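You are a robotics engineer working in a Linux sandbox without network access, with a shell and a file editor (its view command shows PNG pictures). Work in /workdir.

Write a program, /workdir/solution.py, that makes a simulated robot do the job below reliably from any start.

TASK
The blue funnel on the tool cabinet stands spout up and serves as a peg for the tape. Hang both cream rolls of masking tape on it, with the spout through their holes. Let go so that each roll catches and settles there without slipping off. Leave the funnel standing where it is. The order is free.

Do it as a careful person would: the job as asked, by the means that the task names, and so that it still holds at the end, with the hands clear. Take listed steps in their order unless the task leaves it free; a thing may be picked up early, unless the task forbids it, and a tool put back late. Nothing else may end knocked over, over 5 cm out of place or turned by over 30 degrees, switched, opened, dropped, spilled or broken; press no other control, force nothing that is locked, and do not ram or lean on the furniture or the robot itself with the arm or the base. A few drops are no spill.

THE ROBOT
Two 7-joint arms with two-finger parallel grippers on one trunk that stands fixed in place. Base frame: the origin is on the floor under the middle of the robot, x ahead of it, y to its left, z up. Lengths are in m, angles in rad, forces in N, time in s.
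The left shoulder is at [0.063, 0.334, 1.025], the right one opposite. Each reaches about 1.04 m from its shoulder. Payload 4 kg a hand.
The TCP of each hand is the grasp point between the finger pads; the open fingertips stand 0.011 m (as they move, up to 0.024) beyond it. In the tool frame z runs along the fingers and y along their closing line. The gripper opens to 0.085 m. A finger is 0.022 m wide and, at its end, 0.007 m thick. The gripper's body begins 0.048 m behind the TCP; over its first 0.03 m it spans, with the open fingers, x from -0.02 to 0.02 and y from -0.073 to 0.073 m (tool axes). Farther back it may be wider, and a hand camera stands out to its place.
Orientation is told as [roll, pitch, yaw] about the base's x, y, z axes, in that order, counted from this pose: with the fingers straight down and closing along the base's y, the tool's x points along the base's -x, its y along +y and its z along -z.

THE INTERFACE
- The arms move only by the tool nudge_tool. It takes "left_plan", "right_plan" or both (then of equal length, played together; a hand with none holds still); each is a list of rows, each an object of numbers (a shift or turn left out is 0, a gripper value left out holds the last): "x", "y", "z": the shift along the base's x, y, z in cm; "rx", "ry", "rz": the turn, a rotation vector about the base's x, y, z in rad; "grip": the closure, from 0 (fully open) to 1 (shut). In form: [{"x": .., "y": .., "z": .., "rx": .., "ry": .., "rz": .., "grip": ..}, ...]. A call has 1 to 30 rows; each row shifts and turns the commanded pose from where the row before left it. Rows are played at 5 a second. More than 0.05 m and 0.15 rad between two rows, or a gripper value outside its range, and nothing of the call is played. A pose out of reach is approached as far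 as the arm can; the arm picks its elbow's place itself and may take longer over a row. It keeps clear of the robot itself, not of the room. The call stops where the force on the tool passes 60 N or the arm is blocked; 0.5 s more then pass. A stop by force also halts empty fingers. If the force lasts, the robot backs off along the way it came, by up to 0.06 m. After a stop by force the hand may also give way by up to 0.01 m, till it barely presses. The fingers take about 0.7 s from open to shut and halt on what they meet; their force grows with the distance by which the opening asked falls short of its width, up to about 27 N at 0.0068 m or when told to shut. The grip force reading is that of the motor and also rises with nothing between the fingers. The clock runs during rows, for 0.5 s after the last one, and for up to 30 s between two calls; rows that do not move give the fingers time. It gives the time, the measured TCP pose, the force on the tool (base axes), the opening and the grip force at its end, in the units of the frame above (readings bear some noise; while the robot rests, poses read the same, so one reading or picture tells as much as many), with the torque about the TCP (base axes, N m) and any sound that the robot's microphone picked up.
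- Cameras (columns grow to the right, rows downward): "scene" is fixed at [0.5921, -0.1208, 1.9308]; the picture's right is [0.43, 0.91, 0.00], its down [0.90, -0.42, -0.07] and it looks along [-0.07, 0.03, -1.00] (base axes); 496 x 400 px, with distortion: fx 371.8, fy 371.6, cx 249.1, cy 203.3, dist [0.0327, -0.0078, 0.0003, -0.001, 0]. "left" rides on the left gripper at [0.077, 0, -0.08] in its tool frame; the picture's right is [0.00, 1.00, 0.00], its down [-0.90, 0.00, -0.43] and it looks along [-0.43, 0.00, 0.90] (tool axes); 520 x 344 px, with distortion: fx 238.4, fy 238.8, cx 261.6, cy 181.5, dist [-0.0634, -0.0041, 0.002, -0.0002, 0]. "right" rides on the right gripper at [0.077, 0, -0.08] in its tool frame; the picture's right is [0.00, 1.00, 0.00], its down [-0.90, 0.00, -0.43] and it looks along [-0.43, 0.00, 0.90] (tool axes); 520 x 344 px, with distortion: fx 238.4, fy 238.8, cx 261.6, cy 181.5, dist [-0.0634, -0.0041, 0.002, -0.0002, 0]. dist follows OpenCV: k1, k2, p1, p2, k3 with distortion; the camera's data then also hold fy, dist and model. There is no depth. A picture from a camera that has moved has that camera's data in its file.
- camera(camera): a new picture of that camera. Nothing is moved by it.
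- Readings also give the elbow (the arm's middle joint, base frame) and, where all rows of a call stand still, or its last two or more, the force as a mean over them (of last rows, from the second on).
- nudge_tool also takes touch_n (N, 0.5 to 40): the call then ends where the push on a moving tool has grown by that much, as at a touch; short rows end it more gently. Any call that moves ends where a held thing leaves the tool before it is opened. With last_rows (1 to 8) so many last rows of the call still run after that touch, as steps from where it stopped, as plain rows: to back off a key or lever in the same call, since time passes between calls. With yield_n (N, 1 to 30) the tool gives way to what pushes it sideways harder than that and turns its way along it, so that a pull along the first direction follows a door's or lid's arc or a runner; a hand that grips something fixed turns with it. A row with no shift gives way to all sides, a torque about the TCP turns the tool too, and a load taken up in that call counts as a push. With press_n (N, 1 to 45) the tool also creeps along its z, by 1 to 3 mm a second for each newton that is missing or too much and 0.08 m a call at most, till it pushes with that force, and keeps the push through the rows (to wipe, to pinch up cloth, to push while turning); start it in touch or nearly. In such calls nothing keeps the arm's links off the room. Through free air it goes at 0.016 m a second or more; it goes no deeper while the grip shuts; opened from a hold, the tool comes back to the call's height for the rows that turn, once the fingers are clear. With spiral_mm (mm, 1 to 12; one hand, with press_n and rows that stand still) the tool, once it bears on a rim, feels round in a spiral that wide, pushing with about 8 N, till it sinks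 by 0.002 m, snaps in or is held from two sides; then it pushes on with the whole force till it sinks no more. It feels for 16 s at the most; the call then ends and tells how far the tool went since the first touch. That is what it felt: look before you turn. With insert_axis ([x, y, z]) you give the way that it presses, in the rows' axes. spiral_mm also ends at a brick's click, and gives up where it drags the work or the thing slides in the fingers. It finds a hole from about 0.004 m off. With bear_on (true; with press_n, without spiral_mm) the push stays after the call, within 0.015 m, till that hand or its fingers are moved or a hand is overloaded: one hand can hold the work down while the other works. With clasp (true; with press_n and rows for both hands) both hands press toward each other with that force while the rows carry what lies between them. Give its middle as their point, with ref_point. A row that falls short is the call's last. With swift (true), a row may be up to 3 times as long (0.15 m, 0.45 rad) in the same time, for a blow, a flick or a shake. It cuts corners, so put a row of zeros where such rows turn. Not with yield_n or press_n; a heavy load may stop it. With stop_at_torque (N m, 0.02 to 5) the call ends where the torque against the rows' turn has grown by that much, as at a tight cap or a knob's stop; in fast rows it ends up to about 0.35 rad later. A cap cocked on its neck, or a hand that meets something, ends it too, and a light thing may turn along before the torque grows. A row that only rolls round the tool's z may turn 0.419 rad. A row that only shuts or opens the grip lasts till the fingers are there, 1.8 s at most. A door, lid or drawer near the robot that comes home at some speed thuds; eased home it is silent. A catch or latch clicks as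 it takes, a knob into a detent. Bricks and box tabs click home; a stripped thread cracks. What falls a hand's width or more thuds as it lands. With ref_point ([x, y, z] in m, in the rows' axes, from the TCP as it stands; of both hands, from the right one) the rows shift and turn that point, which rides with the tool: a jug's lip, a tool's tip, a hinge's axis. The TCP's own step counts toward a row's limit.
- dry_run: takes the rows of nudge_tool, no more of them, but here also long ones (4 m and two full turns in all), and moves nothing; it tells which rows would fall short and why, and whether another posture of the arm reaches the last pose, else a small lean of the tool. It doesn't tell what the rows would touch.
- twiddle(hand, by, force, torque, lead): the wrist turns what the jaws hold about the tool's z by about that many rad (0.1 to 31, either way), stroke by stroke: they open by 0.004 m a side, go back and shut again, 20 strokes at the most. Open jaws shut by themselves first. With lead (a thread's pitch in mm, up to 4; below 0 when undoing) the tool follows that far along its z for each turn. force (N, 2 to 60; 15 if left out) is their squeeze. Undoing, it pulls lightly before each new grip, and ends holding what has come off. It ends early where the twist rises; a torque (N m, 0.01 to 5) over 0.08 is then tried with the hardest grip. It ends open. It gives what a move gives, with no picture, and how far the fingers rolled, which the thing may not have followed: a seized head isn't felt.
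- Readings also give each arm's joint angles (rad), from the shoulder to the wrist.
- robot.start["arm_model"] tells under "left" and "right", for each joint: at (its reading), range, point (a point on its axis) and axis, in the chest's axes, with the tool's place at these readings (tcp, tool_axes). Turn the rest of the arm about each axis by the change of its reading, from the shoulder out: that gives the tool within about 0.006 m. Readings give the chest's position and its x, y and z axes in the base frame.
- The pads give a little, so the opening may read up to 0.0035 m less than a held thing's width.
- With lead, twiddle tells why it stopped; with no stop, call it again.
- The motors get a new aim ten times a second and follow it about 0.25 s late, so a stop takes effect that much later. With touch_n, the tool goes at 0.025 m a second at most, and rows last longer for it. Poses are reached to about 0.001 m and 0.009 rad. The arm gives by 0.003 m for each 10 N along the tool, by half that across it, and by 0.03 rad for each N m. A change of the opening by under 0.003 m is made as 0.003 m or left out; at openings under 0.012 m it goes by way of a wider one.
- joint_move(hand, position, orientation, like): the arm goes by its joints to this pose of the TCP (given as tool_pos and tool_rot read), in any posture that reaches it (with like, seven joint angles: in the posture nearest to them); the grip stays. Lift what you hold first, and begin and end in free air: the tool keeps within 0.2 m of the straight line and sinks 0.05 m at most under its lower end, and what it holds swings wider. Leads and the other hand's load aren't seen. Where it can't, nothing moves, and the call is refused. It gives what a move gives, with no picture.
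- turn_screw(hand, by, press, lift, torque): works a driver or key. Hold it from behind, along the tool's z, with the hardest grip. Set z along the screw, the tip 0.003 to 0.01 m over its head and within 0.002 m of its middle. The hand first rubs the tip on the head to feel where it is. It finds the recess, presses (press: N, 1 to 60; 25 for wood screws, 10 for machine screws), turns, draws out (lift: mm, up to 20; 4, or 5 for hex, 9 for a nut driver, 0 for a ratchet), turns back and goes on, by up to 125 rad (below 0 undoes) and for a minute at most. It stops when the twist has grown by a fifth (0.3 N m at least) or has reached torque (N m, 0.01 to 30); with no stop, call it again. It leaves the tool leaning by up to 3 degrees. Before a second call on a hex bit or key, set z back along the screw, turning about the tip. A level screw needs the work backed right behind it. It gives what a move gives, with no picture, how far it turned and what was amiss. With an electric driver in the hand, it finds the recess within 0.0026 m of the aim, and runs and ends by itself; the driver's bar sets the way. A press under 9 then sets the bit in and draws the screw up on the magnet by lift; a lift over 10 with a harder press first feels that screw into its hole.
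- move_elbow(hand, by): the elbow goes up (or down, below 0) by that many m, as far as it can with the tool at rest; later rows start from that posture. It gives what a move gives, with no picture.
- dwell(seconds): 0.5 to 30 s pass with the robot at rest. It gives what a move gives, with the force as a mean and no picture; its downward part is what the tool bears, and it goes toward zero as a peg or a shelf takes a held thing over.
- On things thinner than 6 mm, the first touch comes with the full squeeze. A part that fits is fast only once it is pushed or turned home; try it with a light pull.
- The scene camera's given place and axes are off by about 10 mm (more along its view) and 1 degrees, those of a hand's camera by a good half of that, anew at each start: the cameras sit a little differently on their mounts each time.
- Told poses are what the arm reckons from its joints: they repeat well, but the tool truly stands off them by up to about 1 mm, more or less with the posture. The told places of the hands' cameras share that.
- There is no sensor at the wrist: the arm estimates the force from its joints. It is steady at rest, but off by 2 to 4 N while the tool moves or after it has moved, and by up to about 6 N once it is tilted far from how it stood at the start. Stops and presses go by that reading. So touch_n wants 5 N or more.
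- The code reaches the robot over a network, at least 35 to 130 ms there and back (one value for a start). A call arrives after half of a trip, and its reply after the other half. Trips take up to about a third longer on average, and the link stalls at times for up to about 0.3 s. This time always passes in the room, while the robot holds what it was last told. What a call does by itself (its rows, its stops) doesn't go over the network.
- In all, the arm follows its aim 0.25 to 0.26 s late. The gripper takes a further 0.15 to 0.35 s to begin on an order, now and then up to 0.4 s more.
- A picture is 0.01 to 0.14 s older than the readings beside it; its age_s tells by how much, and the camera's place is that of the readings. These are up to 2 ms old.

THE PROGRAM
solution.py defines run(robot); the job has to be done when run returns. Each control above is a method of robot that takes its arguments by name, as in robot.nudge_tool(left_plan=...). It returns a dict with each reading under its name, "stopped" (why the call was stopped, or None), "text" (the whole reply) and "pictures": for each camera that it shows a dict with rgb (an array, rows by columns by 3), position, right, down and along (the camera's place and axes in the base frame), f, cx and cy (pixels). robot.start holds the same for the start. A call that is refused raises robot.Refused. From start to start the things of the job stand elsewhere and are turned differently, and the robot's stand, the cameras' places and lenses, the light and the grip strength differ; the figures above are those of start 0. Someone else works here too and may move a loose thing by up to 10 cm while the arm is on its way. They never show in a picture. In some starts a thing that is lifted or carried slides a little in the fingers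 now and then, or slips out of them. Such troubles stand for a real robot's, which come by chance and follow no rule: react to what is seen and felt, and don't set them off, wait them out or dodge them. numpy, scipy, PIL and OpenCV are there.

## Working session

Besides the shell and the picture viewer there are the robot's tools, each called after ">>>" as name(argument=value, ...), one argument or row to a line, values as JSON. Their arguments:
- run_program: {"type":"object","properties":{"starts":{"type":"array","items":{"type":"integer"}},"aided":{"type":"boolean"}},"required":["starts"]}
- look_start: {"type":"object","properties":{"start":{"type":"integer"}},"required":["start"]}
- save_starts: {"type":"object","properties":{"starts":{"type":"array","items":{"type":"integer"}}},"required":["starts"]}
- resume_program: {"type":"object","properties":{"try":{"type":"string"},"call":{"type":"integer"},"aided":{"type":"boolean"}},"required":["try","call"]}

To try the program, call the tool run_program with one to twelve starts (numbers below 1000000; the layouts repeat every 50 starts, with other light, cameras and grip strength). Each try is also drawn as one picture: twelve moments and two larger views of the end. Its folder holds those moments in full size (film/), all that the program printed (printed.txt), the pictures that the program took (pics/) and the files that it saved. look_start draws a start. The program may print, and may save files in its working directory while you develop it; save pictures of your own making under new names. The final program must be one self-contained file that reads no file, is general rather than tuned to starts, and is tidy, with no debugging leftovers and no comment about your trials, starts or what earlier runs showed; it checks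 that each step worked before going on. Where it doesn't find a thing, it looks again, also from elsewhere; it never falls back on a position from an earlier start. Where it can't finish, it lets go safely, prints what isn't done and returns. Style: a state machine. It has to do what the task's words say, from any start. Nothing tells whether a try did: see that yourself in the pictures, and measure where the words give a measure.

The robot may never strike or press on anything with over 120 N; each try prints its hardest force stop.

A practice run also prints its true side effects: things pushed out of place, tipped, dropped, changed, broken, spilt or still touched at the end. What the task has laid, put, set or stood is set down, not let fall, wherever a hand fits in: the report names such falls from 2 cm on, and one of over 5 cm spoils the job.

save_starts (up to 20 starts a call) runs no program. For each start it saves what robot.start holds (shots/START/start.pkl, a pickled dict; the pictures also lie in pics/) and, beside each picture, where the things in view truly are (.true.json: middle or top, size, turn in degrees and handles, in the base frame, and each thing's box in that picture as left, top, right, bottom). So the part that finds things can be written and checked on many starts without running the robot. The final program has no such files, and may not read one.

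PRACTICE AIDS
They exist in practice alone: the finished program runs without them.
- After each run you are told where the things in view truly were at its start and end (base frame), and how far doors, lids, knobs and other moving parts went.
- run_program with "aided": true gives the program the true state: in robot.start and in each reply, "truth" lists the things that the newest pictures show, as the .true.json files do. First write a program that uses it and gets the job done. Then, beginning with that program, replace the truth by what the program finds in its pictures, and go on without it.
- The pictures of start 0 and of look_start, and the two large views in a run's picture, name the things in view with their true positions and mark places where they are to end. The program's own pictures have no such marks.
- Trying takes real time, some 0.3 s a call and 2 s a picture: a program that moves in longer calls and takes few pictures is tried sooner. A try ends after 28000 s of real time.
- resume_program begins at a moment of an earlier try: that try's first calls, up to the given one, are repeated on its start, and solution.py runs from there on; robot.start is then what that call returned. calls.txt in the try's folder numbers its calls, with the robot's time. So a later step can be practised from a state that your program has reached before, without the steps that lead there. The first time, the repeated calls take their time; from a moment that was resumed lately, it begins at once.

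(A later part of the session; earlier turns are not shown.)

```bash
    """A step didn't work; the job goes on from a fresh look."""


class Arms:
    """Both arms, with their newest readings."""

    def __init__(self, robot):
        self.robot, self.reading = robot, robot.start
        self.camera_rise = {"scene": 0.0, "left": 0.0, "right": 0.0}
        self.turned_out = False

    def pose(self, hand):
        turn = Rotation.from_euler("xyz", self.reading[hand + "_tool_rot"]).as_matrix()
        return np.array(self.reading[hand + "_tool_pos"]), turn @ np.diag([-1.0, 1.0, -1.0])

    def opening(self, hand):
        return self.reading[hand + "_gripper_width"]

    def holds(self, hand):
        """Whether the fingers squeeze something as thick as a roll's wall."""
        return 0.012 < self.opening(hand) < 0.034 and self.reading[hand + "_gripper_force"] > 5

    def look(self, camera):
        self.reading = self.robot.camera(camera=camera)
        return View(self.reading["pictures"][camera], self.camera_rise[camera])

    def play(self, rows, **options):
        try:
            self.reading = self.robot.nudge_tool(**{hand + "_plan": plan for hand, plan in rows.items()}, **options)
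        except self.robot.Refused as refusal:
            raise Setback(f"a move was refused ({refusal})") from refusal

    def set_opening(self, hand, opening):
        self.play({hand: [{"grip": float(1 - opening / MAX_OPENING)}]})

    def glide(self, goals, step=0.04, opening=None, guarded=False):
        """Moves hands straight to their (place, axes), easing in and out; tells whether they arrived."""
        for _ in range(3):
            ways = {hand: self.way_to(hand, *goal) for hand, goal in goals.items()}
            length = max(max(np.linalg.norm(w[:3]) / step, np.linalg.norm(w[3:]) / 0.13) for w in ways.values())
            count = int(np.ceil(length)) + 1
            shares = np.ones(count)
            shares[[0, -1]] = 0.5
            shares = np.append((shares / shares.sum())[:29], 0.0)
            grip = {} if opening is None else {"grip": float(1 - opening / MAX_OPENING)}
            rows = {hand: [dict(zip(("x", "y", "z", "rx", "ry", "rz"),
                                    (share * way * [100, 100, 100, 1, 1, 1]).tolist()), **grip) for share in shares]
                    for hand, way in ways.items()}
            self.play(rows, **({"touch_n": TOUCH} if guarded else {}))
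            if self.reading["stopped"]:
                return False
            left_over = [self.way_to(hand, *goal) for hand, goal in goals.items()]
            if all(np.linalg.norm(w[:3]) < 0.003 and np.linalg.norm(w[3:]) < 0.03 for w in left_over):
                return True
        return False

    def way_to(self, hand, place, axes):
        now_place, now_axes = self.pose(hand)
        return np.append(place - now_place, Rotation.from_matrix(axes @ now_axes.T).as_rotvec())

    def move(self, hand, place, axes, **options):
        if not self.glide({hand: (place, axes)}, **options):
            raise Setback(f"the {hand} hand didn't get there ({self.reading['stopped'] or 'out of reach'})")

    def rise(self, hand):
        """Straight up, until the fingertips are above the spout."""
        place, axes = self.pose(hand)
        if place[2] < TRAVEL + 0.01:
            self.glide({hand: (at_height(place, TRAVEL + 0.02), axes)}, step=0.02)

    def park(self, hands):
        """Puts these hands beside the robot, out of the other's way and out of the scene camera's."""
        rests = {hand: (np.array([0.27, 0.46 * side, 1.22]), hand_axes(0.0, 0.15)) for hand, side in SIDES.items()}
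        if not self.turned_out:
            self.glide({hand: self.half_turned(hand, rests[hand][0]) for hand in SIDES})
            self.turned_out, hands = True, SIDES
        goals = {hand: rests[hand] for hand in hands if np.linalg.norm(self.way_to(hand, *rests[hand])) > 0.05}
        if goals:
            self.glide(goals)

    def half_turned(self, hand, rest):
        """Halfway to the rest, the camera swinging outward by the way that unwinds the wrist."""
        place, axes = self.pose(hand)
        model = self.robot.start["arm_model"][hand]
        way = -np.sign(model["at"][6] * model["axis"][6][2])
        return (place + rest) / 2, Rotation.from_rotvec(way * np.pi / 2 * UP).as_matrix() @ axes

    def make_room_for(self, hand):
        self.park([other for other in SIDES if other != hand])


# ----------------------------------------------------------------------------------- the job

class World:
    """What has been seen on the cabinet."""

    def __init__(self):
        self.peg = None               # the middle of the funnel's base
        self.top = None               # the uppermost roll on the funnel
        self.hung = 0                 # how many rolls a close look has shown on the funnel
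        self.counted = False          # whether that look is newer than the last mishap
        self.loose = []
        self.rim, self.clutter = np.empty((0, 3)), np.empty((0, 3))
        self.from_afar = False        # whether the places bear the scene camera's error

    def read(self, view):
        """Notes the funnel if the picture shows it; gives whether it does, and the loose rolls."""
        rolls = find_rolls(view)
        hung = [roll for roll in rolls if is_hung(view, roll)]
        peg = at_height(hung[0].centre, MAT) if hung else find_funnel(view)
        if peg is not None:
            self.peg, self.top = peg, hung[0] if hung else None
        return peg is not None, [settled(view, roll) for roll in rolls if roll not in hung]

    def shift(self, offset):
        self.peg, self.rim, self.clutter = self.peg + offset, self.rim + offset, self.clutter + offset
        for roll in self.loose:
            roll.centre = roll.centre + offset


def settled(view, roll):
    """The roll as seen, or laid flat on the mat where the picture is too far off to tell."""
    if view.is_close(roll.centre):
        return roll
    sight = roll.centre - view.origin
    return Roll(view.origin + sight * (MAT + ROLL_WIDTH / 2 - view.origin[2]) / sight[2], UP, roll.support)


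def lies_flat(roll):
    return roll.lean < 0.12 and abs(roll.centre[2] - ROLL_WIDTH / 2 - MAT) < 0.018


class State(Enum):
    SURVEY = auto()
    SEARCH = auto()
    PLAN = auto()
    APPROACH = auto()
    ALIGN = auto()
    GRASP = auto()
    LIFT = auto()
    SIGHT = auto()
    THREAD = auto()
    RELEASE = auto()
    INSPECT = auto()
    SET_DOWN = auto()
    RECOVER = auto()
    FINISH = auto()
    END = auto()


class Job:
    """The state machine: each state is the method of its name, and returns the next state."""

    def __init__(self, robot):
        self.arms, self.world = Arms(robot), World()
        self.planner = Planner({hand: ArmShape(robot.start, hand) for hand in SIDES}, self.world)
        self.task = None              # the plan in hand
        self.held = None              # the roll in the fingers, in the tool frame
        self.picked_from = None
        self.setbacks = 0

    def run(self):
        state = State.SURVEY
        while state is not State.END:
            try:
                state = getattr(self, state.name.lower())()
            except Setback as setback:
                state = self.after(setback, state)

    def after(self, setback, state):
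        print(f"{state.name.lower()}: {setback}")
        self.setbacks += 1
        if state is State.FINISH:
            return State.END
        return State.RECOVER if self.setbacks <= MAX_SETBACKS else State.FINISH

    @property
    def hand(self):
        return self.task.grip.hand

    # Finding the things.

    def survey(self):
        """Looks the cabinet over with the scene camera."""
        world, view = self.world, self.arms.look("scene")
        _, loose = world.read(view)
        world.loose, world.from_afar = [roll for roll in loose if roll.support > 0.5][:ROLLS], True
        if world.peg is not None:
            world.rim, world.clutter = find_obstacles(view, world.peg)
            if world.loose:
                return State.PLAN
            if world.top is not None and not world.counted:
                return State.INSPECT
        return State.SEARCH

    def search(self):
        """Looks for what the scene camera doesn't show, with each hand's camera from a few places."""
        world = self.world
        for hand, (ahead, aside) in product(SIDES, ((0.48, 0.15), (0.62, 0.15), (0.55, -0.05))):
            self.arms.make_room_for(hand)
            self.arms.move(hand, np.array([ahead, aside * SIDES[hand], TRAVEL + 0.1]), hand_axes(0.0, 0.5),
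                           opening=MAX_OPENING)
            view = self.arms.look(hand)
            world.loose = world.read(view)[1] or world.loose
            if world.peg is not None and world.loose:
                world.rim, world.clutter = find_obstacles(view, world.peg)
                world.from_afar = False
                return State.PLAN
        print("Can't find", "the funnel." if world.peg is None else "a roll that is still to be hung.")
        return State.FINISH

    def plan(self):
        """Chooses the next roll, the hand and the grip."""
        loose = self.world.loose
        free = [roll for roll in loose if not any(
            level_distance(roll.centre, other.centre) < 1.8 * ROLL_OUTER and other.centre[2] > roll.centre[2]
            for other in loose)]
        self.task = self.planner.choose(free)
        if self.task is None:
            raise Setback("no hand can get at a roll")
        return State.APPROACH

    # Picking a roll up.

    def look_at_roll(self):
        """Finds the task's roll with the hand's camera; gives how far it is from where it was thought."""
        world, roll, view = self.world, self.task.roll, self.arms.look(self.hand)
        funnel_seen, rolls = world.read(view)
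        others = [r for r in world.loose if r is not roll]
        rolls = [r for r in rolls if level_distance(r.centre, roll.centre) < 0.16
                 and all(level_distance(r.centre, o.centre) > level_distance(r.centre, roll.centre) - 0.06
                         for o in others)]
        if not rolls:
            return None
        seen = min(rolls, key=lambda r: level_distance(r.centre, roll.centre))
        if lies_flat(seen):
            self.arms.camera_rise[self.hand] += MAT + ROLL_WIDTH / 2 - seen.centre[2]
            seen = Roll(at_height(seen.centre, MAT + ROLL_WIDTH / 2), UP)
        if world.from_afar and level_distance(seen.centre, roll.centre) < 0.05:
            peg = world.peg
            world.shift(at_height(seen.centre - roll.centre, 0.0))
            world.peg = peg if funnel_seen else world.peg
        world.from_afar = False
        change = np.linalg.norm(seen.centre - roll.centre) + 0.03 * angle_between(seen.normal, roll.normal)
        roll.centre, roll.normal = seen.centre, seen.normal
        return change

    def approach(self):
        """Goes high above the roll and takes a first look at it."""
        task = self.task
        self.arms.make_room_for(self.hand)
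        place, axes = task.grip.pose(task.roll, task.pick_heading)
        self.arms.move(self.hand, place + (TRAVEL - task.roll.centre[2]) * UP, axes, opening=STRADDLE)
        change = self.look_at_roll()
        if change is None:
            raise Setback("the roll isn't where it was")
        return State.PLAN if change > 0.02 else State.ALIGN

    def align(self):
        """Hovers just over the roll's wall until a look shows the roll at rest under the fingers."""
        task = self.task
        for _ in range(4):
            place, axes = task.grip.pose(task.roll, task.pick_heading)
            self.arms.move(self.hand, place + HOVER * task.roll.normal, axes, step=0.025)
            change = self.look_at_roll()
            if change is None or change > 0.02:
                break
            if change < 0.004:
                return State.GRASP
        self.arms.rise(self.hand)
        if self.look_at_roll() is None:
            raise Setback("the roll isn't where it was")
        self.count_setback("the roll has moved")
        return State.PLAN

    def grasp(self):
        """Goes down round the wall, makes sure that it is between the fingers, and shuts them."""
        task = self.task
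        self.arms.move(self.hand, *task.grip.pose(task.roll, task.pick_heading), step=0.005, guarded=True)
        seen = fit_roll(self.arms.look(self.hand), task.roll)
        if seen.support < 0.3 or np.linalg.norm(seen.centre - task.roll.centre) > 0.012:
            raise Setback("the roll's wall isn't between the fingers")
        self.arms.set_opening(self.hand, 0.0)
        if not self.arms.holds(self.hand):
            raise Setback("the fingers missed the roll")
        self.picked_from = task.roll.centre
        self.take_hold_of(task.roll)
        return State.LIFT

    def take_hold_of(self, roll):
        place, axes = self.arms.pose(self.hand)
        self.held = Roll((roll.centre - place) @ axes, roll.normal @ axes)

    def held_roll(self):
        place, axes = self.arms.pose(self.hand)
        return Roll(place + axes @ self.held.centre, axes @ self.held.normal)

    def look_at_held(self):
        """Measures anew how the roll sits in the fingers; gives the picture."""
        view, guess = self.arms.look(self.hand), self.held_roll()
        if not self.arms.holds(self.hand):
            raise Setback("the roll slipped out of the fingers")
        seen = fit_roll(view, guess)
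        if seen.support < 0.45:
            axes = self.arms.pose(self.hand)[1]
            tries = [Roll(guess.centre + shift, guess.normal) for shift in np.vstack([0.012 * axes.T, -0.012 * axes.T])]
            seen = max([seen] + [fit_roll(view, roll) for roll in tries], key=lambda roll: roll.support)
        if seen.support > 0.3:
            if angle_between(seen.normal, guess.normal) < 0.05:
                seen.normal = guess.normal
            self.take_hold_of(seen)
        return view

    def carry_to(self, centre, heading, **options):
        """Moves the held roll, level, to this place; tells whether it got there."""
        axes = hand_axes(heading, self.task.grip.tilt)
        axes = swing(axes @ self.held.normal, UP) @ axes
        arrived = self.arms.glide({self.hand: (centre - axes @ self.held.centre, axes)}, **options)
        if not self.arms.holds(self.hand):
            raise Setback("the roll slipped out of the fingers")
        return arrived

    def lift(self):
        """Raises the roll above the spout's height and checks that it came along."""
        self.look_at_held()
        place, axes = self.arms.pose(self.hand)
        self.arms.glide({self.hand: (place + (TRAVEL - self.held_roll().centre[2]) * UP, axes)}, step=0.02)
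        self.look_at_held()
        self.world.loose = [roll for roll in self.world.loose if roll is not self.task.roll]
        return State.SIGHT if self.task.stopover is None else State.SET_DOWN

    # Hanging it.

    def sight(self):
        """Stops short of the funnel, where the camera sees it past the roll."""
        world, heading = self.world, self.task.place_heading
        for short, higher in ((SIGHTING, 0.0), (SIGHTING + 0.04, 0.08)):
            self.carry_to(at_height(world.peg, TRAVEL + higher) - short * forward(heading), heading, step=0.03)
            if world.read(self.look_at_held())[0]:
                return State.THREAD
        raise Setback("the funnel isn't where it was")

    def follow_funnel(self):
        """Finds the funnel through the held roll's hole; tells whether it is there."""
        world, view = self.world, self.look_at_held()
        if world.top is None:
            found, _, support = fit_outline(view, funnel_outline, world.peg, UP, 0.008)
        else:
            found, _, support = fit_outline(view, roll_outline, world.top.centre, world.top.normal, 0.008)
        if support > 0.2:
            world.peg = at_height(found, MAT)
            if world.top is not None:
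                world.top.centre = found
        cone = world.peg + 0.06 * UP + 0.01 * spokes(12)
        return view.is_blue(np.vstack([cone, cone + 0.03 * UP])).mean() > 0.4

    def release_height(self):
        """The held roll's middle where it is let go: just clear of what will bear it."""
        top = self.world.top
        if top is None:
            return MAT + SEAT + 0.009 + ROLL_WIDTH / 2      # the inner finger needs room to open
        return max(top.centre[2] + top.half_height, MAT + SEAT + ROLL_WIDTH) + 0.003 + ROLL_WIDTH / 2

    def thread(self):
        """Centres the roll above the spout and lowers it, correcting on the way down."""
        world, heading = self.world, self.task.place_heading
        for height, options in ((TRAVEL, {"step": 0.03}), (self.release_height() + 0.025, {"step": 0.005, "guarded": True})):
            if not (self.carry_to(at_height(world.peg, height), heading, **options) and self.follow_funnel()):
                break
            if height == TRAVEL and level_distance(self.held_roll().centre, world.peg) > 0.008:
                self.carry_to(at_height(world.peg, height), heading, step=0.01)
        else:
            self.carry_to(at_height(world.peg, self.release_height()), heading, step=0.004, guarded=True)
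            if self.held_roll().centre[2] < self.release_height() + 0.015:
                return State.RELEASE
        self.arms.rise(self.hand)
        self.count_setback("the spout isn't in the roll's hole")
        return State.SIGHT

    def let_go(self):
        """Opens the fingers a little, draws them out of the roll and up."""
        self.arms.set_opening(self.hand, self.arms.opening(self.hand) + 0.007)
        self.held = None
        place, axes = self.arms.pose(self.hand)
        self.arms.glide({self.hand: (place + 0.03 * UP, axes)}, step=0.005)
        self.arms.rise(self.hand)

    def release(self):
        self.let_go()
        return State.INSPECT

    def inspect(self):
        """Looks at the funnel from near and counts its rolls by the height of the uppermost."""
        world = self.world
        grip, heading = (self.task.grip, self.task.place_heading) if self.task else self.planner.lookout()
        self.arms.make_room_for(grip.hand)
        before = world.hung
        for short in (INSPECTION, INSPECTION + 0.05):
            place, axes = grip.pose(Roll(at_height(world.peg, TRAVEL) - short * forward(heading), UP), heading)
            self.arms.move(grip.hand, place, axes, opening=MAX_OPENING)
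            if world.read(self.arms.look(grip.hand))[0]:
                break
        else:
            raise Setback("the funnel isn't where it was")
        underside = world.top.centre[2] - ROLL_WIDTH / 2 - MAT if world.top else None
        world.hung = 0 if world.top is None else 1 + int(underside > SEAT + ROLL_WIDTH / 2 + 0.002)
        world.counted = True
        if world.hung == ROLLS:
            return State.FINISH
        if world.hung > before and world.loose:
            return State.PLAN
        self.arms.park(SIDES)
        return State.SURVEY

    # Putting things right.

    def count_setback(self, reason):
        """For a setback that the state in hand deals with itself, until there are too many."""
        if self.setbacks >= MAX_SETBACKS:
            raise Setback(reason)
        print(reason)
        self.setbacks += 1

    def put_down(self, spot, heading):
        self.arms.rise(self.hand)
        self.carry_to(at_height(spot, TRAVEL), heading, step=0.03)
        self.look_at_held()
        self.carry_to(spot + 0.03 * UP, heading, step=0.02)
        self.carry_to(spot - 0.002 * UP, heading, step=0.004, guarded=True)
        self.let_go()

    def set_down(self):
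        """Sets the roll down where the other hand can take it on."""
        self.put_down(self.task.stopover, self.task.place_heading)
        self.world.loose.append(Roll(self.task.stopover, UP))
        return State.PLAN

    def clear_hands(self):
        """Puts a roll that is still held back where it lay, and takes both hands away."""
        if self.held is not None and self.arms.holds(self.hand):
            self.put_down(self.picked_from, self.task.pick_heading)
        elif self.task is not None and self.arms.holds(self.hand):
            self.let_go()
        self.held = self.task = None
        for hand in SIDES:
            self.arms.rise(hand)
        self.arms.park(SIDES)

    def recover(self):
        self.world.counted = False
        self.clear_hands()
        return State.SURVEY

    def finish(self):
        hung = self.world.hung
        print("Both rolls hang on the funnel." if hung == ROLLS
              else f"Not done: only {hung} of {ROLLS} rolls are known to hang on the funnel.")
        self.clear_hands()
        return State.END


def run(robot):
    Job(robot).run()
EOF
cat > dev/harness.py <<'EOF'


# ================= development harness =================
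import pickle as _pickle, time as _time
_run = run
def _r(x, n=4): return None if x is None else np.round(np.array(x, float), n).tolist()
class _Spy:
    def __init__(s, robot): s.r = robot; s.start = robot.start; s.Refused = robot.Refused; s.pics = {}; s.state = ''; s.job = None
    def nudge_tool(s, **k):
        r = s.r.nudge_tool(**k)
        for h in SIDES:
            if h + '_plan' in k:
                print(f"   t={r['time_s']} {h} rows={len(k[h+'_plan'])} p={r[h+'_tool_pos']} F={r[h+'_contact_force']} w={r[h+'_gripper_width']} gf={r[h+'_gripper_force']} q={_r(r[h+'_joint angles'],2)} elbow={_r(r[h+'_elbow'],2)} {r['stopped'] or ''} {[l for l in r['text'].splitlines() if 'sound' in l or 'thud' in l] or ''}")
        return r
    def camera(s, camera):
        r = s.r.camera(camera=camera); p = dict(r['pictures'][camera]); p['reading'] = {k: v for k, v in r.items() if k != 'pictures'}
        j = s.job; p['state'] = s.state; p['rise'] = j.arms.camera_rise[camera]; p['camera'] = camera
        p['held'] = None if j.held is None else (j.held.centre, j.held.normal); p['peg'] = j.world.peg
        p['top'] = None if j.world.top is None else (j.world.top.centre, j.world.top.normal)
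        name = f'{len(s.pics)}{s.state}'; s.pics[name] = p
        print('   pic', name, camera, [(t['name'][:4], t['centre'], t.get('tilt')) for t in r.get('truth', []) if t['name'] in ('masking tape', 'funnel')])
        return r
def run(robot):
    spy = _Spy(robot); job = Job(spy); spy.job = job
    for st in State:
        if st is State.END: continue
        def wrap(f, name):
            def g():
                spy.state = name; t0 = _time.process_time(); print(f'[{name}]')
                try: return f()
                finally:
                    w = job.world; t = job.task
                    msg = f'   cpu={_time.process_time()-t0:.1f}'
                    if name in ('survey', 'search', 'approach', 'align', 'inspect'): msg += f' loose={[(_r(r.centre,3), round(r.lean,2), round(r.support,2)) for r in w.loose]} rise={ {k: round(float(v),4) for k,v in job.arms.camera_rise.items()} }'
                    if name in ('survey', 'search', 'approach', 'sight', 'thread', 'inspect'): msg += f' peg={_r(w.peg)} top={w.top and (_r(w.top.centre), round(w.top.lean,2), round(w.top.support,2))} hung={w.hung}'
                    if name == 'plan' and t: msg += f' {t.grip} cost={t.cost:.1f} roll={_r(t.roll.centre,3)} headings={t.pick_heading:.2f},{t.place_heading:.2f} stop={_r(t.stopover)}'
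                    if job.held is not None: msg += f' held={_r(job.held.centre)} {_r(job.held.normal,2)}'
                    print(msg)
            return g
        setattr(job, st.name.lower(), wrap(getattr(job, st.name.lower()), st.name.lower()))
    if '_inject' in globals(): _inject(job, spy)
    try: job.run()
    finally: _pickle.dump(spy.pics, open('pics.pkl', 'wb'))
EOF
cat > build.sh <<'EOF'
#!/bin/bash
# usage: build.sh [extra files appended]
cd /workdir; cat dev/p1_head.py dev/p2_vision.py dev/p3_plan.py dev/p4_job.py > dev/core.py; cat dev/core.py "$@" > solution.py; python3 -m py_compile solution.py
EOF
chmod +x build.sh; ./build.sh dev/harness.py
cat > dev/t3.py <<'EOF'
import sys,json,pickle,time
sys.path.insert(0,'dev')
from core import *
np.set_printoptions(precision=3,suppress=True)
for i in range(30):
    s=pickle.load(open(f'shots/{i}/start.pkl','rb'))
    t0=time.time(); w=World(); v=View(s['pictures']['scene']); _,w.loose=w.read(v); w.rim,w.clutter=find_obstacles(v,w.peg); t1=time.time()
    P=Planner({h:ArmShape(s,h) for h in SIDES},w)
    out=[]
    for r in w.loose:
        p=P.choose([r]); sh=P.shapes[p.grip.hand]
        out.append(f"{r.centre[:2]} s={r.support:.2f} {p.grip.hand} {p.grip.tilt} {p.grip.side} turn={p.pick_heading-sh.bearing(r.centre):.1f},{p.place_heading-sh.bearing(w.peg):.1f} c={p.cost:.1f} {'' if p.stopover is None else p.stopover}")
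    print(i,f'{t1-t0:.1f}s {time.time()-t1:.1f}s',w.peg[:2],len(w.rim),len(w.clutter)//18,out)
EOF
python3 dev/t3.py
```

```text
{((0.0, 0.0, 0.0), (0.0, 0.002, 0.004)), ((0.0, 0.002, 0.002), (0.002, 0.0, 0.002)), ((0.0, -0.002, 0.0), (-0.002, 0.0, 0.0)), ((0.0, -0.002, -0.002), (-0.001, 0.004, 0.003)), ((0.0, 0.0, 0.0), (-0.002, 0.002, -0.002)), ((-0.002, -0.002, -0.002), (0.0, 0.0, 0.0)), ((0.0, 0.0, 0.0), (-0.002, 0.0, 0.002)), ((0.0, 0.0, 0.0), (0.0, 0.002, 0.0)), ((0.004, -0.002, 0.0), (0.0, 0.0, -0.003)), ((-0.002, 0.0, -0.002), (0.0, 0.0, 0.0)), ((0.0, 0.0, 0.0), (-0.002, 0.0, -0.002)), ((0.0, 0.0, 0.0), (-0.001, -0.002, 0.0)), ((0.0, 0.0, 0.0), (0.0, 0.0, 0.0)), ((-0.003, 0.001, 0.0), (0.0, -0.002, 0.0)), ((0.0, 0.003, 0.002), (0.0, 0.0, 0.0)), ((-0.002, 0.001, 0.0), (0.002, 0.0, -0.002)), ((0.002, -0.003, -0.005), (-0.002, -0.002, -0.002)), ((0.0, 0.0, -0.002), (0.0, 0.0, 0.0)), ((0.0, 0.0, 0.0), (0.0, -0.003, 0.0)), ((-0.002, -0.003, 0.004), (0.004, 0.002, -0.003)), ((0.0, 0.0, 0.0), (0.002, -0.002, 0.0)), ((0.0, 0.002, -0.002), (0.0, 0.0, 0.0))}
[(2.454, 2.663, -1.0, 1.0), (2.503, 2.374, -1.0, 1.0), (2.445, -2.18, -1.0, 1.0), (2.649, -2.412, -1.0, 1.0), (2.505, 2.45, -1.0, 1.0), (2.443, 2.492, -1.0, 1.0), (2.496, 2.587, -1.0, 1.0), (2.62, 2.456, -1.0, 1.0), (2.552, 2.419, -1.0, 1.0), (2.99, 2.512, -1.0, 1.0), (2.655, 2.546, -1.0, 1.0), (2.964, 2.463, -1.0, 1.0), (2.655, 2.508, -1.0, 1.0), (2.639, 2.562, -1.0, 1.0), (2.573, 2.599, -1.0, 1.0), (2.48, 2.63, -1.0, 1.0), (2.616, 2.485, -1.0, 1.0), (2.576, 2.51, -1.0, 1.0), (2.463, -2.222, -1.0, 1.0), (2.621, 2.562, -1.0, 1.0), (2.669, 2.457, -1.0, 1.0), (2.649, 2.58, -1.0, 1.0), (2.576, 2.489, -1.0, 1.0), (2.531, -2.26, -1.0, 1.0), (2.546, 2.515, -1.0, 1.0), (2.583, 2.426, -1.0, 1.0), (2.566, 2.646, -1.0, 1.0), (2.639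, 2.443, -1.0, 1.0), (2.536, 2.597, -1.0, 1.0), (2.555, -2.379, -1.0, 1.0)]
0 0.4s 0.4s [ 0.772 -0.15 ] 637 4 ['[ 0.588 -0.181] s=1.00 right 0.7 -1 turn=-0.2,0.0 c=0.2 ', '[0.525 0.034] s=1.00 right 0.7 -1 turn=-0.2,0.0 c=0.1 ']
1 0.4s 0.3s [0.805 0.236] 397 1 ['[0.545 0.032] s=0.93 left 0.7 -1 turn=-0.2,0.0 c=0.1 ', '[0.625 0.272] s=0.89 left 0.7 1 turn=0.2,0.0 c=0.1 ']
2 0.4s 0.3s [0.783 0.018] 344 2 ['[ 0.606 -0.307] s=0.92 left 0.8 1 turn=-0.2,0.0 c=0.8 ', '[ 0.553 -0.103] s=0.89 left 0.7 -1 turn=-0.2,0.0 c=0.1 ']
3 0.4s 0.3s [0.744 0.066] 530 1 ['[ 0.63  -0.114] s=1.00 left 0.7 1 turn=0.0,0.0 c=0.0 ', '[0.68  0.229] s=0.77 left 0.7 1 turn=0.2,0.0 c=0.2 ']
4 0.3s 0.3s [0.688 0.235] 464 1 ['[0.464 0.243] s=0.95 left 0.7 1 turn=0.2,0.0 c=0.1 ', '[ 0.45  -0.038] s=0.94 left 0.7 -1 turn=-0.2,0.0 c=0.2 ']
5 0.4s 0.3s [0.515 0.177] 359 4 ['[ 0.543 -0.165] s=1.00 right 0.7 1 turn=0.2,0.0 c=0.2 ', '[0.733 0.25 ] s=0.84 left 0.7 1 turn=0.2,0.4 c=0.6 ']
6 0.4s 0.3s [ 0.714 -0.129] 457 2 ['[0.506 0.196] s=1.00 right 0.7 1 turn=0.0,0.0 c=0.1 ', '[ 0.523 -0.179] s=0.99 right 0.7 -1 turn=-0.2,0.0 c=0.2 ']
7 0.4s 0.3s [0.806 0.168] 361 4 ['[ 0.619 -0.024] s=0.92 left 0.7 -1 turn=-0.2,0.0 c=0.1 ', '[0.594 0.234] s=0.85 left 0.7 1 turn=0.8,0.0 c=1.8 ']
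8 0.4s 0.3s [0.811 0.3  ] 620 2 ['[0.551 0.258] s=0.99 left 0.7 -1 turn=-0.2,0.0 c=0.2 ', '[0.575 0.065] s=0.98 left 0.7 1 turn=0.2,0.0 c=0.1 ']
9 0.4s 0.3s [0.68  0.161] 237 1 ['[ 0.574 -0.027] s=1.00 left 0.7 -1 turn=-0.2,0.0 c=0.1 ', '[0.516 0.291] s=0.78 right 0.7 1 turn=0.0,0.0 c=0.1 ']
10 0.3s 0.3s [0.755 0.265] 439 2 ['[0.578 0.079] s=1.00 left 0.7 1 turn=0.2,0.0 c=0.3 ', '[ 0.587 -0.105] s=0.94 left 0.7 1 turn=0.2,0.0 c=0.1 ']
11 0.4s 0.2s [0.741 0.049] 354 4 ['[0.582 0.047] s=0.93 right 0.7 -1 turn=-0.2,0.0 c=0.1 ', '[0.738 0.222] s=0.93 left 0.7 -1 turn=0.0,0.0 c=0.1 ']
12 0.2s 0.3s [0.718 0.182] 491 2 ['[ 0.527 -0.042] s=0.99 left 0.7 1 turn=0.2,0.0 c=0.1 ', '[0.567 0.184] s=0.96 left 0.7 1 turn=0.2,0.0 c=0.2 ']
13 0.4s 0.4s [0.58  0.019] 479 2 ['[ 0.57 -0.16] s=0.96 left 0.7 1 turn=0.0,0.0 c=0.1 ', '[0.538 0.202] s=0.94 right 0.7 -1 turn=0.0,0.0 c=0.0 ']
14 0.4s 0.3s [0.743 0.046] 330 2 ['[0.558 0.134] s=0.99 right 0.7 1 turn=0.2,0.0 c=0.1 ', '[ 0.677 -0.116] s=0.98 left 0.7 1 turn=0.0,0.0 c=0.0 ']
15 0.4s 0.4s [ 0.69  -0.241] 357 2 ['[ 0.647 -0.061] s=1.00 right 0.7 -1 turn=-0.2,0.0 c=0.1 ', '[0.641 0.129] s=0.95 right 0.7 -1 turn=0.0,0.0 c=0.0 ']
16 0.4s 0.3s [0.749 0.049] 456 2 ['[ 0.513 -0.13 ] s=0.99 left 0.7 -1 turn=-0.2,0.0 c=0.1 ', '[0.571 0.241] s=0.89 right 0.7 -1 turn=0.0,0.0 c=0.0 ']
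17 0.2s 0.2s [ 0.811 -0.026] 859 4 ['[ 0.513 -0.133] s=0.99 right 0.7 1 turn=0.2,-0.2 c=0.7 ', '[0.672 0.136] s=0.96 right 0.7 1 turn=0.0,-0.2 c=0.6 ']
18 0.2s 0.2s [ 0.739 -0.074] 412 2 ['[ 0.642 -0.292] s=1.00 right 0.7 -1 turn=-0.2,0.0 c=0.1 ', '[0.734 0.127] s=0.84 left 0.7 1 turn=0.0,0.0 c=0.1 ']
19 0.3s 0.3s [0.77  0.111] 1104 4 ['[0.506 0.099] s=1.00 left 0.7 -1 turn=-0.2,0.0 c=0.2 ', '[ 0.58 -0.06] s=0.90 left 0.7 1 turn=0.2,0.0 c=0.1 ']
20 0.3s 0.2s [0.797 0.123] 561 2 ['[0.615 0.174] s=1.00 left 0.7 1 turn=0.2,0.0 c=0.1 ', '[ 0.597 -0.137] s=0.94 left 0.7 1 turn=0.0,0.0 c=0.0 ']
21 0.3s 0.3s [0.747 0.082] 592 2 ['[ 0.627 -0.17 ] s=0.97 left 0.7 1 turn=0.0,0.0 c=0.0 ', '[0.582 0.239] s=0.83 left 0.7 1 turn=0.2,0.0 c=0.2 ']
22 0.3s 0.3s [0.804 0.093] 511 2 ['[ 0.599 -0.144] s=0.92 left 0.7 1 turn=0.0,0.0 c=0.0 ', '[0.535 0.191] s=0.89 left 0.7 1 turn=0.2,0.0 c=0.2 ']
23 0.4s 0.3s [0.829 0.151] 404 2 ['[ 0.64  -0.202] s=0.96 left 0.7 1 turn=0.0,0.0 c=0.1 ', '[ 0.588 -0.02 ] s=0.87 left 0.7 -1 turn=-0.2,0.0 c=0.1 ']
24 0.4s 0.3s [ 0.728 -0.04 ] 522 2 ['[0.563 0.118] s=0.94 right 0.7 -1 turn=-0.2,0.0 c=0.1 ', '[ 0.55  -0.122] s=0.92 left 0.7 1 turn=0.2,0.0 c=0.1 ']
25 0.4s 0.3s [0.769 0.198] 509 1 ['[0.535 0.028] s=0.94 left 0.7 1 turn=0.2,0.0 c=0.1 ', '[0.476 0.206] s=0.80 left 0.7 -1 turn=-0.2,0.0 c=0.1 ']
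26 0.4s 0.3s [ 0.627 -0.05 ] 414 3 ['[ 0.521 -0.241] s=0.94 left 0.7 -1 turn=0.0,0.0 c=0.0 ', '[0.608 0.209] s=0.88 right 0.7 1 turn=0.0,0.0 c=0.0 ']
27 0.4s 0.3s [0.779 0.024] 459 1 ['[0.55  0.213] s=1.00 left 0.7 1 turn=0.2,0.0 c=0.2 ', '[ 0.542 -0.03 ] s=0.95 left 0.7 -1 turn=-0.2,0.0 c=0.1 ']
28 0.4s 0.3s [0.732 0.209] 286 3 ['[ 0.701 -0.086] s=0.94 left 0.7 1 turn=0.0,0.0 c=0.0 ', '[ 0.503 -0.221] s=0.89 left 0.7 -1 turn=0.0,0.0 c=0.0 ']
29 0.4s 0.3s [0.828 0.156] 452 1 ['[ 0.701 -0.265] s=1.00 left 0.9 1 turn=-0.2,0.2 c=2.4 ', '[0.568 0.205] s=0.91 left 0.7 -1 turn=-0.2,0.0 c=0.2 ']
```

```bash
cd /workdir; ls; ls dev runs; cat build.sh; wc -l dev/*.py; cat dev/p1_head.py dev/p2_vision.py
```

```text
__pycache__
build.sh
dev
m.png
m0.png
m1.png
m2.png
meas.py
mont.py
pics
runs
shots
solution.py
start0
dev:
core.py
harness.py
p1_head.py
p2_vision.py
p3_plan.py
p4_job.py
t1.py
t2.py
t3.py

runs:
003_start0
004_start0
005_start6
005_start7
#!/bin/bash
# usage: build.sh [extra files appended]
cd /workdir; cat dev/p1_head.py dev/p2_vision.py dev/p3_plan.py dev/p4_job.py > dev/core.py; cat dev/core.py "$@" > solution.py; python3 -m py_compile solution.py
  956 dev/core.py
   43 dev/harness.py
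   49 dev/p1_head.py
  276 dev/p2_vision.py
  164 dev/p3_plan.py
  467 dev/p4_job.py
   11 dev/t1.py
   21 dev/t2.py
   13 dev/t3.py
 2000 total
"""Hang both rolls of masking tape on the spout of the upturned funnel.

A roll is wider than the gripper, so it is pinched by its wall, one finger in the hole. The hand
tilts back along the wall, which keeps its body off the spout and its camera above the roll. The
held roll and the funnel are measured in the same picture, so the camera's mounting error cancels.
Lengths are in m, angles in rad, places in the base frame unless said otherwise.
"""
from dataclasses import dataclass
from enum import Enum, auto
from itertools import product

import cv2
import numpy as np
from scipy.ndimage import map_coordinates, maximum_filter
from scipy.spatial.transform import Rotation

UP = np.array([0.0, 0.0, 1.0])

# The things.
ROLLS = 2
ROLL_OUTER, ROLL_CORE, ROLL_HOLE, ROLL_WIDTH = 0.056, 0.041, 0.038, 0.025
FUNNEL_BASE, FUNNEL_NECK, SPOUT_RADIUS = 0.0575, 0.009, 0.007
CONE_HEIGHT, FUNNEL_HEIGHT = 0.070, 0.125
SEAT = 0.032                  # height above the funnel's base at which the cone fills a roll's hole
MAT = 0.96                    # height of the tool cabinet's top
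RIM_HEIGHT, CLUTTER_HEIGHT = 0.012, 0.07

# The hand.
MAX_OPENING = 0.085
FINGER_REACH, FINGER_WIDTH = 0.0235, 0.022
HAND_BOXES = np.array([       # opposite corners, tool frame
    [[-0.011, -0.042, -0.020], [0.011, 0.042, 0.021]],      # fingers
    [[-0.020, -0.070, -0.110], [0.020, 0.070, -0.020]],     # linkage
    [[-0.047, -0.047, -0.360], [0.047, 0.047, -0.080]],     # body and wrist
    [[0.030, -0.030, -0.130], [0.105, 0.030, -0.060]]])     # camera
SIDES = {"left": 1, "right": -1}

# The way of working.
GRIP_DEPTH = 0.015            # how far the fingertips reach down the roll's wall
GRIP_AHEAD, GRIP_ASIDE = 0.008, 0.0465                      # the roll's middle, from the TCP
STRADDLE = 0.062              # opening with which the fingers go down round the wall
HOVER = 0.035                 # height above the grip for the last look
TRAVEL = MAT + FUNNEL_HEIGHT + 0.03                         # height of a carried roll's middle
SIGHTING, INSPECTION = 0.18, 0.10                           # how far short of the funnel to look at it
TOUCH = 7.0                   # push (N) that ends a guarded move
TILTS = (0.6, 0.7, 0.8, 0.9, 1.0)
TURNS = np.linspace(-1.0, 1.0, 11)                          # headings, off the line from the shoulder
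MAX_SETBACKS = 10


# ---------------------------------------------------------------------------------- geometry

def unit(v):
    return v / np.linalg.norm(v, axis=-1, keepdims=True)


def angle_between(a, b):
    return float(np.arccos(np.clip(unit(a) @ unit(b), -1.0, 1.0)))


def swing(a, b):
    """The smallest rotation that takes direction a to direction b."""
    axis = np.cross(a, b)
    return Rotation.from_rotvec(axis * angle_between(a, b) / max(np.linalg.norm(axis), 1e-9)).as_matrix()


def forward(heading):
    return np.array([np.cos(heading), np.sin(heading), 0.0])


def spokes(count):
    """Level unit vectors, evenly spread round a circle."""
    angles = np.linspace(0.0, 2 * np.pi, count, endpoint=False)
    return np.stack([np.cos(angles), np.sin(angles), np.zeros(count)], axis=1)


def level_distance(a, b):
    return np.linalg.norm((a - b)[..., :2], axis=-1)


def at_height(point, height):
    return np.array([point[0], point[1], height])


@dataclass(eq=False)
class Roll:
    centre: np.ndarray
    normal: np.ndarray
    support: float = 0.0      # share of its outline that the picture confirms

    @property
    def lean(self):
        return angle_between(self.normal, UP)

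    @property
    def half_height(self):
        return ROLL_WIDTH / 2 * np.cos(self.lean) + ROLL_OUTER * np.sin(self.lean)


# ------------------------------------------------------------------------------------ vision

LIGHT, WARMTH, BLUE, LOG_LIGHT, BLUE_SHARE = range(5)
PLAN_STEP = 0.003
PLAN_X, PLAN_Y = np.arange(0.28, 1.08, PLAN_STEP), np.arange(-0.56, 0.56, PLAN_STEP)


class View:
    """A picture with its camera; rise corrects the camera's told height."""

    def __init__(self, picture, rise=0.0):
        self.origin = np.asarray(picture["position"], float) + rise * UP
        self.axes = np.array([picture[k] for k in ("right", "down", "along")], float)
        self.focal = np.array([picture["f"], picture.get("fy", picture["f"])], float)
        self.middle = np.array([picture["cx"], picture["cy"]], float)
        self.dist = np.asarray(picture.get("dist", np.zeros(5)), float)
        rgb = cv2.GaussianBlur(np.asarray(picture["rgb"], np.float32), (0, 0), 0.7)
        red, blue = rgb[..., 0], rgb[..., 2]
        self.layers = [red / 150, np.maximum(red - blue, -20) / 60, np.maximum(blue - red, 0) / 120,
                       np.log(red + 25), (blue - red) / (blue + 25)]

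    def project(self, points):
        """Pixels of points; those far outside the lens's field land off the picture."""
        local = (points - self.origin) @ self.axes.T
        depth = np.maximum(local[..., 2], 1e-3)
        x, y = local[..., 0] / depth, local[..., 1] / depth
        r2 = np.minimum(x * x + y * y, 3.0)
        k1, k2, p1, p2, k3 = self.dist
        gain = 1 + r2 * (k1 + r2 * (k2 + r2 * k3))
        u = x * gain + 2 * p1 * x * y + p2 * (r2 + 2 * x * x)
        v = y * gain + 2 * p2 * x * y + p1 * (r2 + 2 * y * y)
        return np.stack([u, v], axis=-1) * self.focal + self.middle

    def sample(self, layer, pixels):
        """The layer's values at these pixels, NaN off the picture."""
        return map_coordinates(self.layers[layer], [pixels[..., 1], pixels[..., 0]], order=1, cval=np.nan)

    def is_blue(self, points):
        return self.sample(BLUE_SHARE, self.project(points)) > 0.28

    def pixel_size(self, point):
        return max(float((point - self.origin) @ self.axes[2]), 0.05) / self.focal[0]

    def is_close(self, point):
        """Whether a roll's card core is more than a blur there."""
        return self.pixel_size(point) * self.focal[0] < 0.36


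def plan_grid(height):
    """Points that cover the level plane before the robot."""
    x, y = np.meshgrid(PLAN_X, PLAN_Y, indexing="ij")
    return np.stack([x, y, np.full_like(x, height)], axis=-1)


def peaks(grid, score, least, count):
    """The grid's points at the highest local peaks of the score."""
    where = (score > least) & (score == maximum_filter(score, 21))
    return grid[where][np.argsort(-score[where])[:count]]


def circle_edge(centre, radial, normal, radius, falls, layer):
    """Edge samples on a circle: points, tangents, the way in which the layer falls, the layer."""
    return centre + radius * radial, np.cross(normal, radial), falls * radial, np.full(len(radial), layer)


def roll_outline(view, centre, normal):
    """The edges of a roll that face the camera: outside, hole and, from near, the card core."""
    radial = spokes(72) @ swing(UP, normal).T
    top, bottom = centre + normal * ROLL_WIDTH / 2, centre - normal * ROLL_WIDTH / 2
    toward = radial @ (view.origin - top)
    low_rim = bottom + ROLL_HOLE * radial
    sight = view.origin - low_rim
    through = low_rim + sight * (ROLL_WIDTH / (sight @ normal))[:, None]
    inner_wall = np.linalg.norm(through - top, axis=1) < ROLL_HOLE
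    hole_layer = WARMTH if view.is_close(centre) else LIGHT
    edges = [circle_edge(top, radial[toward <= ROLL_OUTER], normal, ROLL_OUTER, 1, LIGHT),
             circle_edge(bottom, radial[toward > ROLL_OUTER], normal, ROLL_OUTER, 1, LIGHT),
             circle_edge(top, radial[toward >= ROLL_HOLE], normal, ROLL_HOLE, -1, hole_layer),
             circle_edge(bottom, radial[inner_wall], normal, ROLL_HOLE, -1, hole_layer)]
    if view.is_close(centre):
        edges.append(circle_edge(top, radial, normal, ROLL_CORE, 1, WARMTH))
    return edges


def funnel_outline(view, foot, normal):
    """The edges of the upright funnel: its base and the flanks of its cone and spout."""
    offset = view.origin - foot
    away, bearing = max(np.hypot(*offset[:2]), 1e-6), np.arctan2(offset[1], offset[0])
    slope = (FUNNEL_BASE - FUNNEL_NECK) / CONE_HEIGHT
    radial = spokes(72)
    radial = radial[radial @ offset > FUNNEL_BASE - slope * offset[2]]
    edges = [circle_edge(foot + 0.002 * UP, radial, normal, FUNNEL_BASE, 1, BLUE)]
    for radius, taper, heights in ((FUNNEL_BASE, slope, np.linspace(0.01, 0.064, 10)),
                                   (SPOUT_RADIUS, 0.0, np.linspace(0.08, 0.12, 6))):
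        grazing = (radius - taper * offset[2]) / away
        if abs(grazing) < 0.9:
            for out in (forward(bearing + np.arccos(grazing)), forward(bearing - np.arccos(grazing))):
                each = np.ones((len(heights), 1))
                edges.append((foot + np.outer(radius - taper * heights, out) + np.outer(heights, UP),
                              each * (UP - taper * out), each * (out + taper * UP), np.full(len(heights), BLUE)))
    return edges


def find_edges(view, pixels, normals, layers, reach):
    """How far along each normal a clear fall of its layer lies (px), NaN where there is none."""
    steps = np.arange(-reach - 1.5, reach + 1.6, 0.5)
    sideways = normals[:, ::-1] * [1, -1]
    lines = (pixels[:, None, None] + np.array([-1, 0, 1])[:, None, None] * sideways[:, None, None]
             + steps[:, None] * normals[:, None, None])
    profile = np.empty(lines.shape[:3])
    for layer in np.unique(layers):
        profile[layers == layer] = view.sample(layer, lines[layers == layer])
    fall = np.nan_to_num((profile[..., :-4] - profile[..., 4:]).mean(axis=1))
    askew = np.abs(profile[:, 0] - profile[:, 2])[:, 3:-3]
    before, here, after = fall[:, :-2], fall[:, 1:-1], fall[:, 2:]
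    peak = (here > 0.08) & (here >= before) & (here > after) & (askew < 0.6 * here)
    merit = peak * np.clip(here, 0, 0.4) * np.exp(-0.5 * (steps[3:-3] / reach) ** 2)
    rows, best = np.arange(len(pixels)), merit.argmax(axis=1)
    a, b, c = before[rows, best], here[rows, best], after[rows, best]
    shift = steps[3:-3][best] + 0.25 * (a - c) / np.minimum(a - 2 * b + c, -1e-6)
    return np.where(peak[rows, best], shift, np.nan)


def fit_outline(view, outline, centre, normal, reach, rise=1e-4, lean=1e-4):
    """Slides an outline onto the edges within reach of it; gives centre, normal and support.

    rise and lean are how far its height and its normal may be off at the outset.
    """
    leeway = np.array([0.03, 0.03, rise, lean, lean, 0.3])     # the last: px by which blur moves edges
    state, support = np.zeros(6), 0.0

    def pose():
        return centre + state[:3], Rotation.from_rotvec([state[3], state[4], 0]).apply(normal)

    for span in np.maximum(reach / view.pixel_size(centre) * np.array([1, 1, 0.7, 0.5, 0.35, 0.25, 0, 0]), 2.5):
        points, tangents, falls, layers = map(np.concatenate, zip(*outline(view, *pose())))
        pixels = view.project(points)

        def flow(motion):
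            return (view.project(points + 1e-4 * motion) - pixels) / 1e-4

        normals = unit(flow(tangents)[:, ::-1] * [1, -1] + 1e-9)
        normals *= np.sign(np.sum(normals * flow(falls), axis=1))[:, None]
        miss = find_edges(view, pixels, normals, layers, np.ceil(span)) - state[5]
        found = np.isfinite(miss)
        support = float(np.sum(np.abs(miss[found]) < 1.2) / len(miss))
        if found.sum() < 12:
            break
        motions = list(np.eye(3)) + [np.cross(axis, points - pose()[0]) for axis in np.eye(3)[:2]]
        slopes = [np.sum(flow(motion) * normals, axis=1) for motion in motions] + [np.ones(len(points))]
        jacobian, miss, step = np.stack(slopes, axis=1)[found], miss[found], np.zeros(6)
        for _ in range(4):
            weight = 1 / (1 + ((miss - jacobian @ step) / (0.4 * span)) ** 2) ** 2
            step = np.linalg.solve(jacobian.T @ (jacobian * weight[:, None]) + np.diag(leeway ** -2.0),
                                   jacobian.T @ (weight * miss) - state / leeway ** 2)
        state += step
    return (*pose(), support)


def fit_roll(view, guess):
    """The roll's pose near the guess. From afar only its place on the level plane can be told."""
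    if view.is_close(guess.centre):
        return Roll(*fit_outline(view, roll_outline, guess.centre, guess.normal, 0.012, rise=0.02, lean=0.1))
    return Roll(*fit_outline(view, roll_outline, guess.centre, guess.normal, 0.012))


def ring_spots(view, height):
    """Places on a level plane with a light ring of a roll's size round a dark hole."""
    grid = plan_grid(height)
    margin = int(0.08 / PLAN_STEP)
    light = np.pad(view.sample(LOG_LIGHT, view.project(grid)), margin, constant_values=np.nan)

    def shifted(offset):
        i, j = margin + np.round(offset[:2] / PLAN_STEP).astype(int)
        return light[i:i + grid.shape[0], j:j + grid.shape[1]]

    contrast = [shifted(0.048 * s) - np.maximum(shifted(0.018 * s), shifted(0.076 * s)) for s in spokes(20)]
    score = np.clip(np.nan_to_num(contrast) / 0.45, 0, 1).mean(axis=0).astype(np.float32)
    return peaks(grid, cv2.GaussianBlur(score, (0, 0), 1.5), 0.3, 3)


def find_rolls(view):
    """The rolls in the picture, on the mat or at the funnel's height, the clearest first."""
    fits = [fit_roll(view, Roll(spot - ROLL_WIDTH / 2 * UP, UP))
            for underside in (0.0, SEAT, SEAT + ROLL_WIDTH)
            for spot in ring_spots(view, MAT + underside + ROLL_WIDTH)]
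    rolls = []
    for roll in sorted(fits, key=lambda r: -r.support):
        if roll.support > 0.38 and all(level_distance(roll.centre, r.centre) > 0.045 for r in rolls):
            rolls.append(roll)
    return rolls


def is_hung(view, roll):
    """Whether the roll is off the mat, with the funnel filling its hole."""
    hole = roll.centre + ROLL_WIDTH / 2 * roll.normal + np.vstack([0.008 * spokes(8), 0.018 * spokes(16)])
    off_mat = roll.centre[2] - roll.half_height > MAT + 0.012 or not view.is_close(roll.centre)
    return off_mat and view.is_blue(hole).mean() > 0.4


def find_funnel(view):
    """The middle of the bare funnel's base, or None."""
    grid = plan_grid(MAT)
    blue = cv2.morphologyEx(view.is_blue(grid).astype(np.uint8), cv2.MORPH_CLOSE, np.ones((5, 5)))
    depth = cv2.distanceTransform(blue, cv2.DIST_L2, 5) * PLAN_STEP
    fits = [fit_outline(view, funnel_outline, spot, UP, 0.025) for spot in peaks(grid, depth, 0.028, 6)]
    foot, _, support = max(fits, key=lambda fit: fit[2], default=(None, None, 0.0))
    return foot if support > 0.45 else None


def find_obstacles(view, peg):
    """Points on the other blue things: the cabinet's long low rim, and small things that stand on it."""
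    grid = plan_grid(MAT + RIM_HEIGHT)
    blue = view.is_blue(grid) & (level_distance(grid, peg) > FUNNEL_BASE + 0.025)
    count, labels, stats, _ = cv2.connectedComponentsWithStats(blue.astype(np.uint8))
    rim, clutter = [np.empty((0, 3))], [np.empty((0, 3))]
    for label in range(1, count):
        points = grid[labels == label]
        if max(stats[label, 2:4]) * PLAN_STEP > 0.1:
            rim.append(points[::5])
        elif len(points) > 5:
            column = np.vstack([0.02 * spokes(6) + at_height(points.mean(axis=0), MAT + share * CLUTTER_HEIGHT)
                                for share in (0.3, 0.65, 1.0)])
            clutter.append(column)
    return np.vstack(rim), np.vstack(clutter)
```

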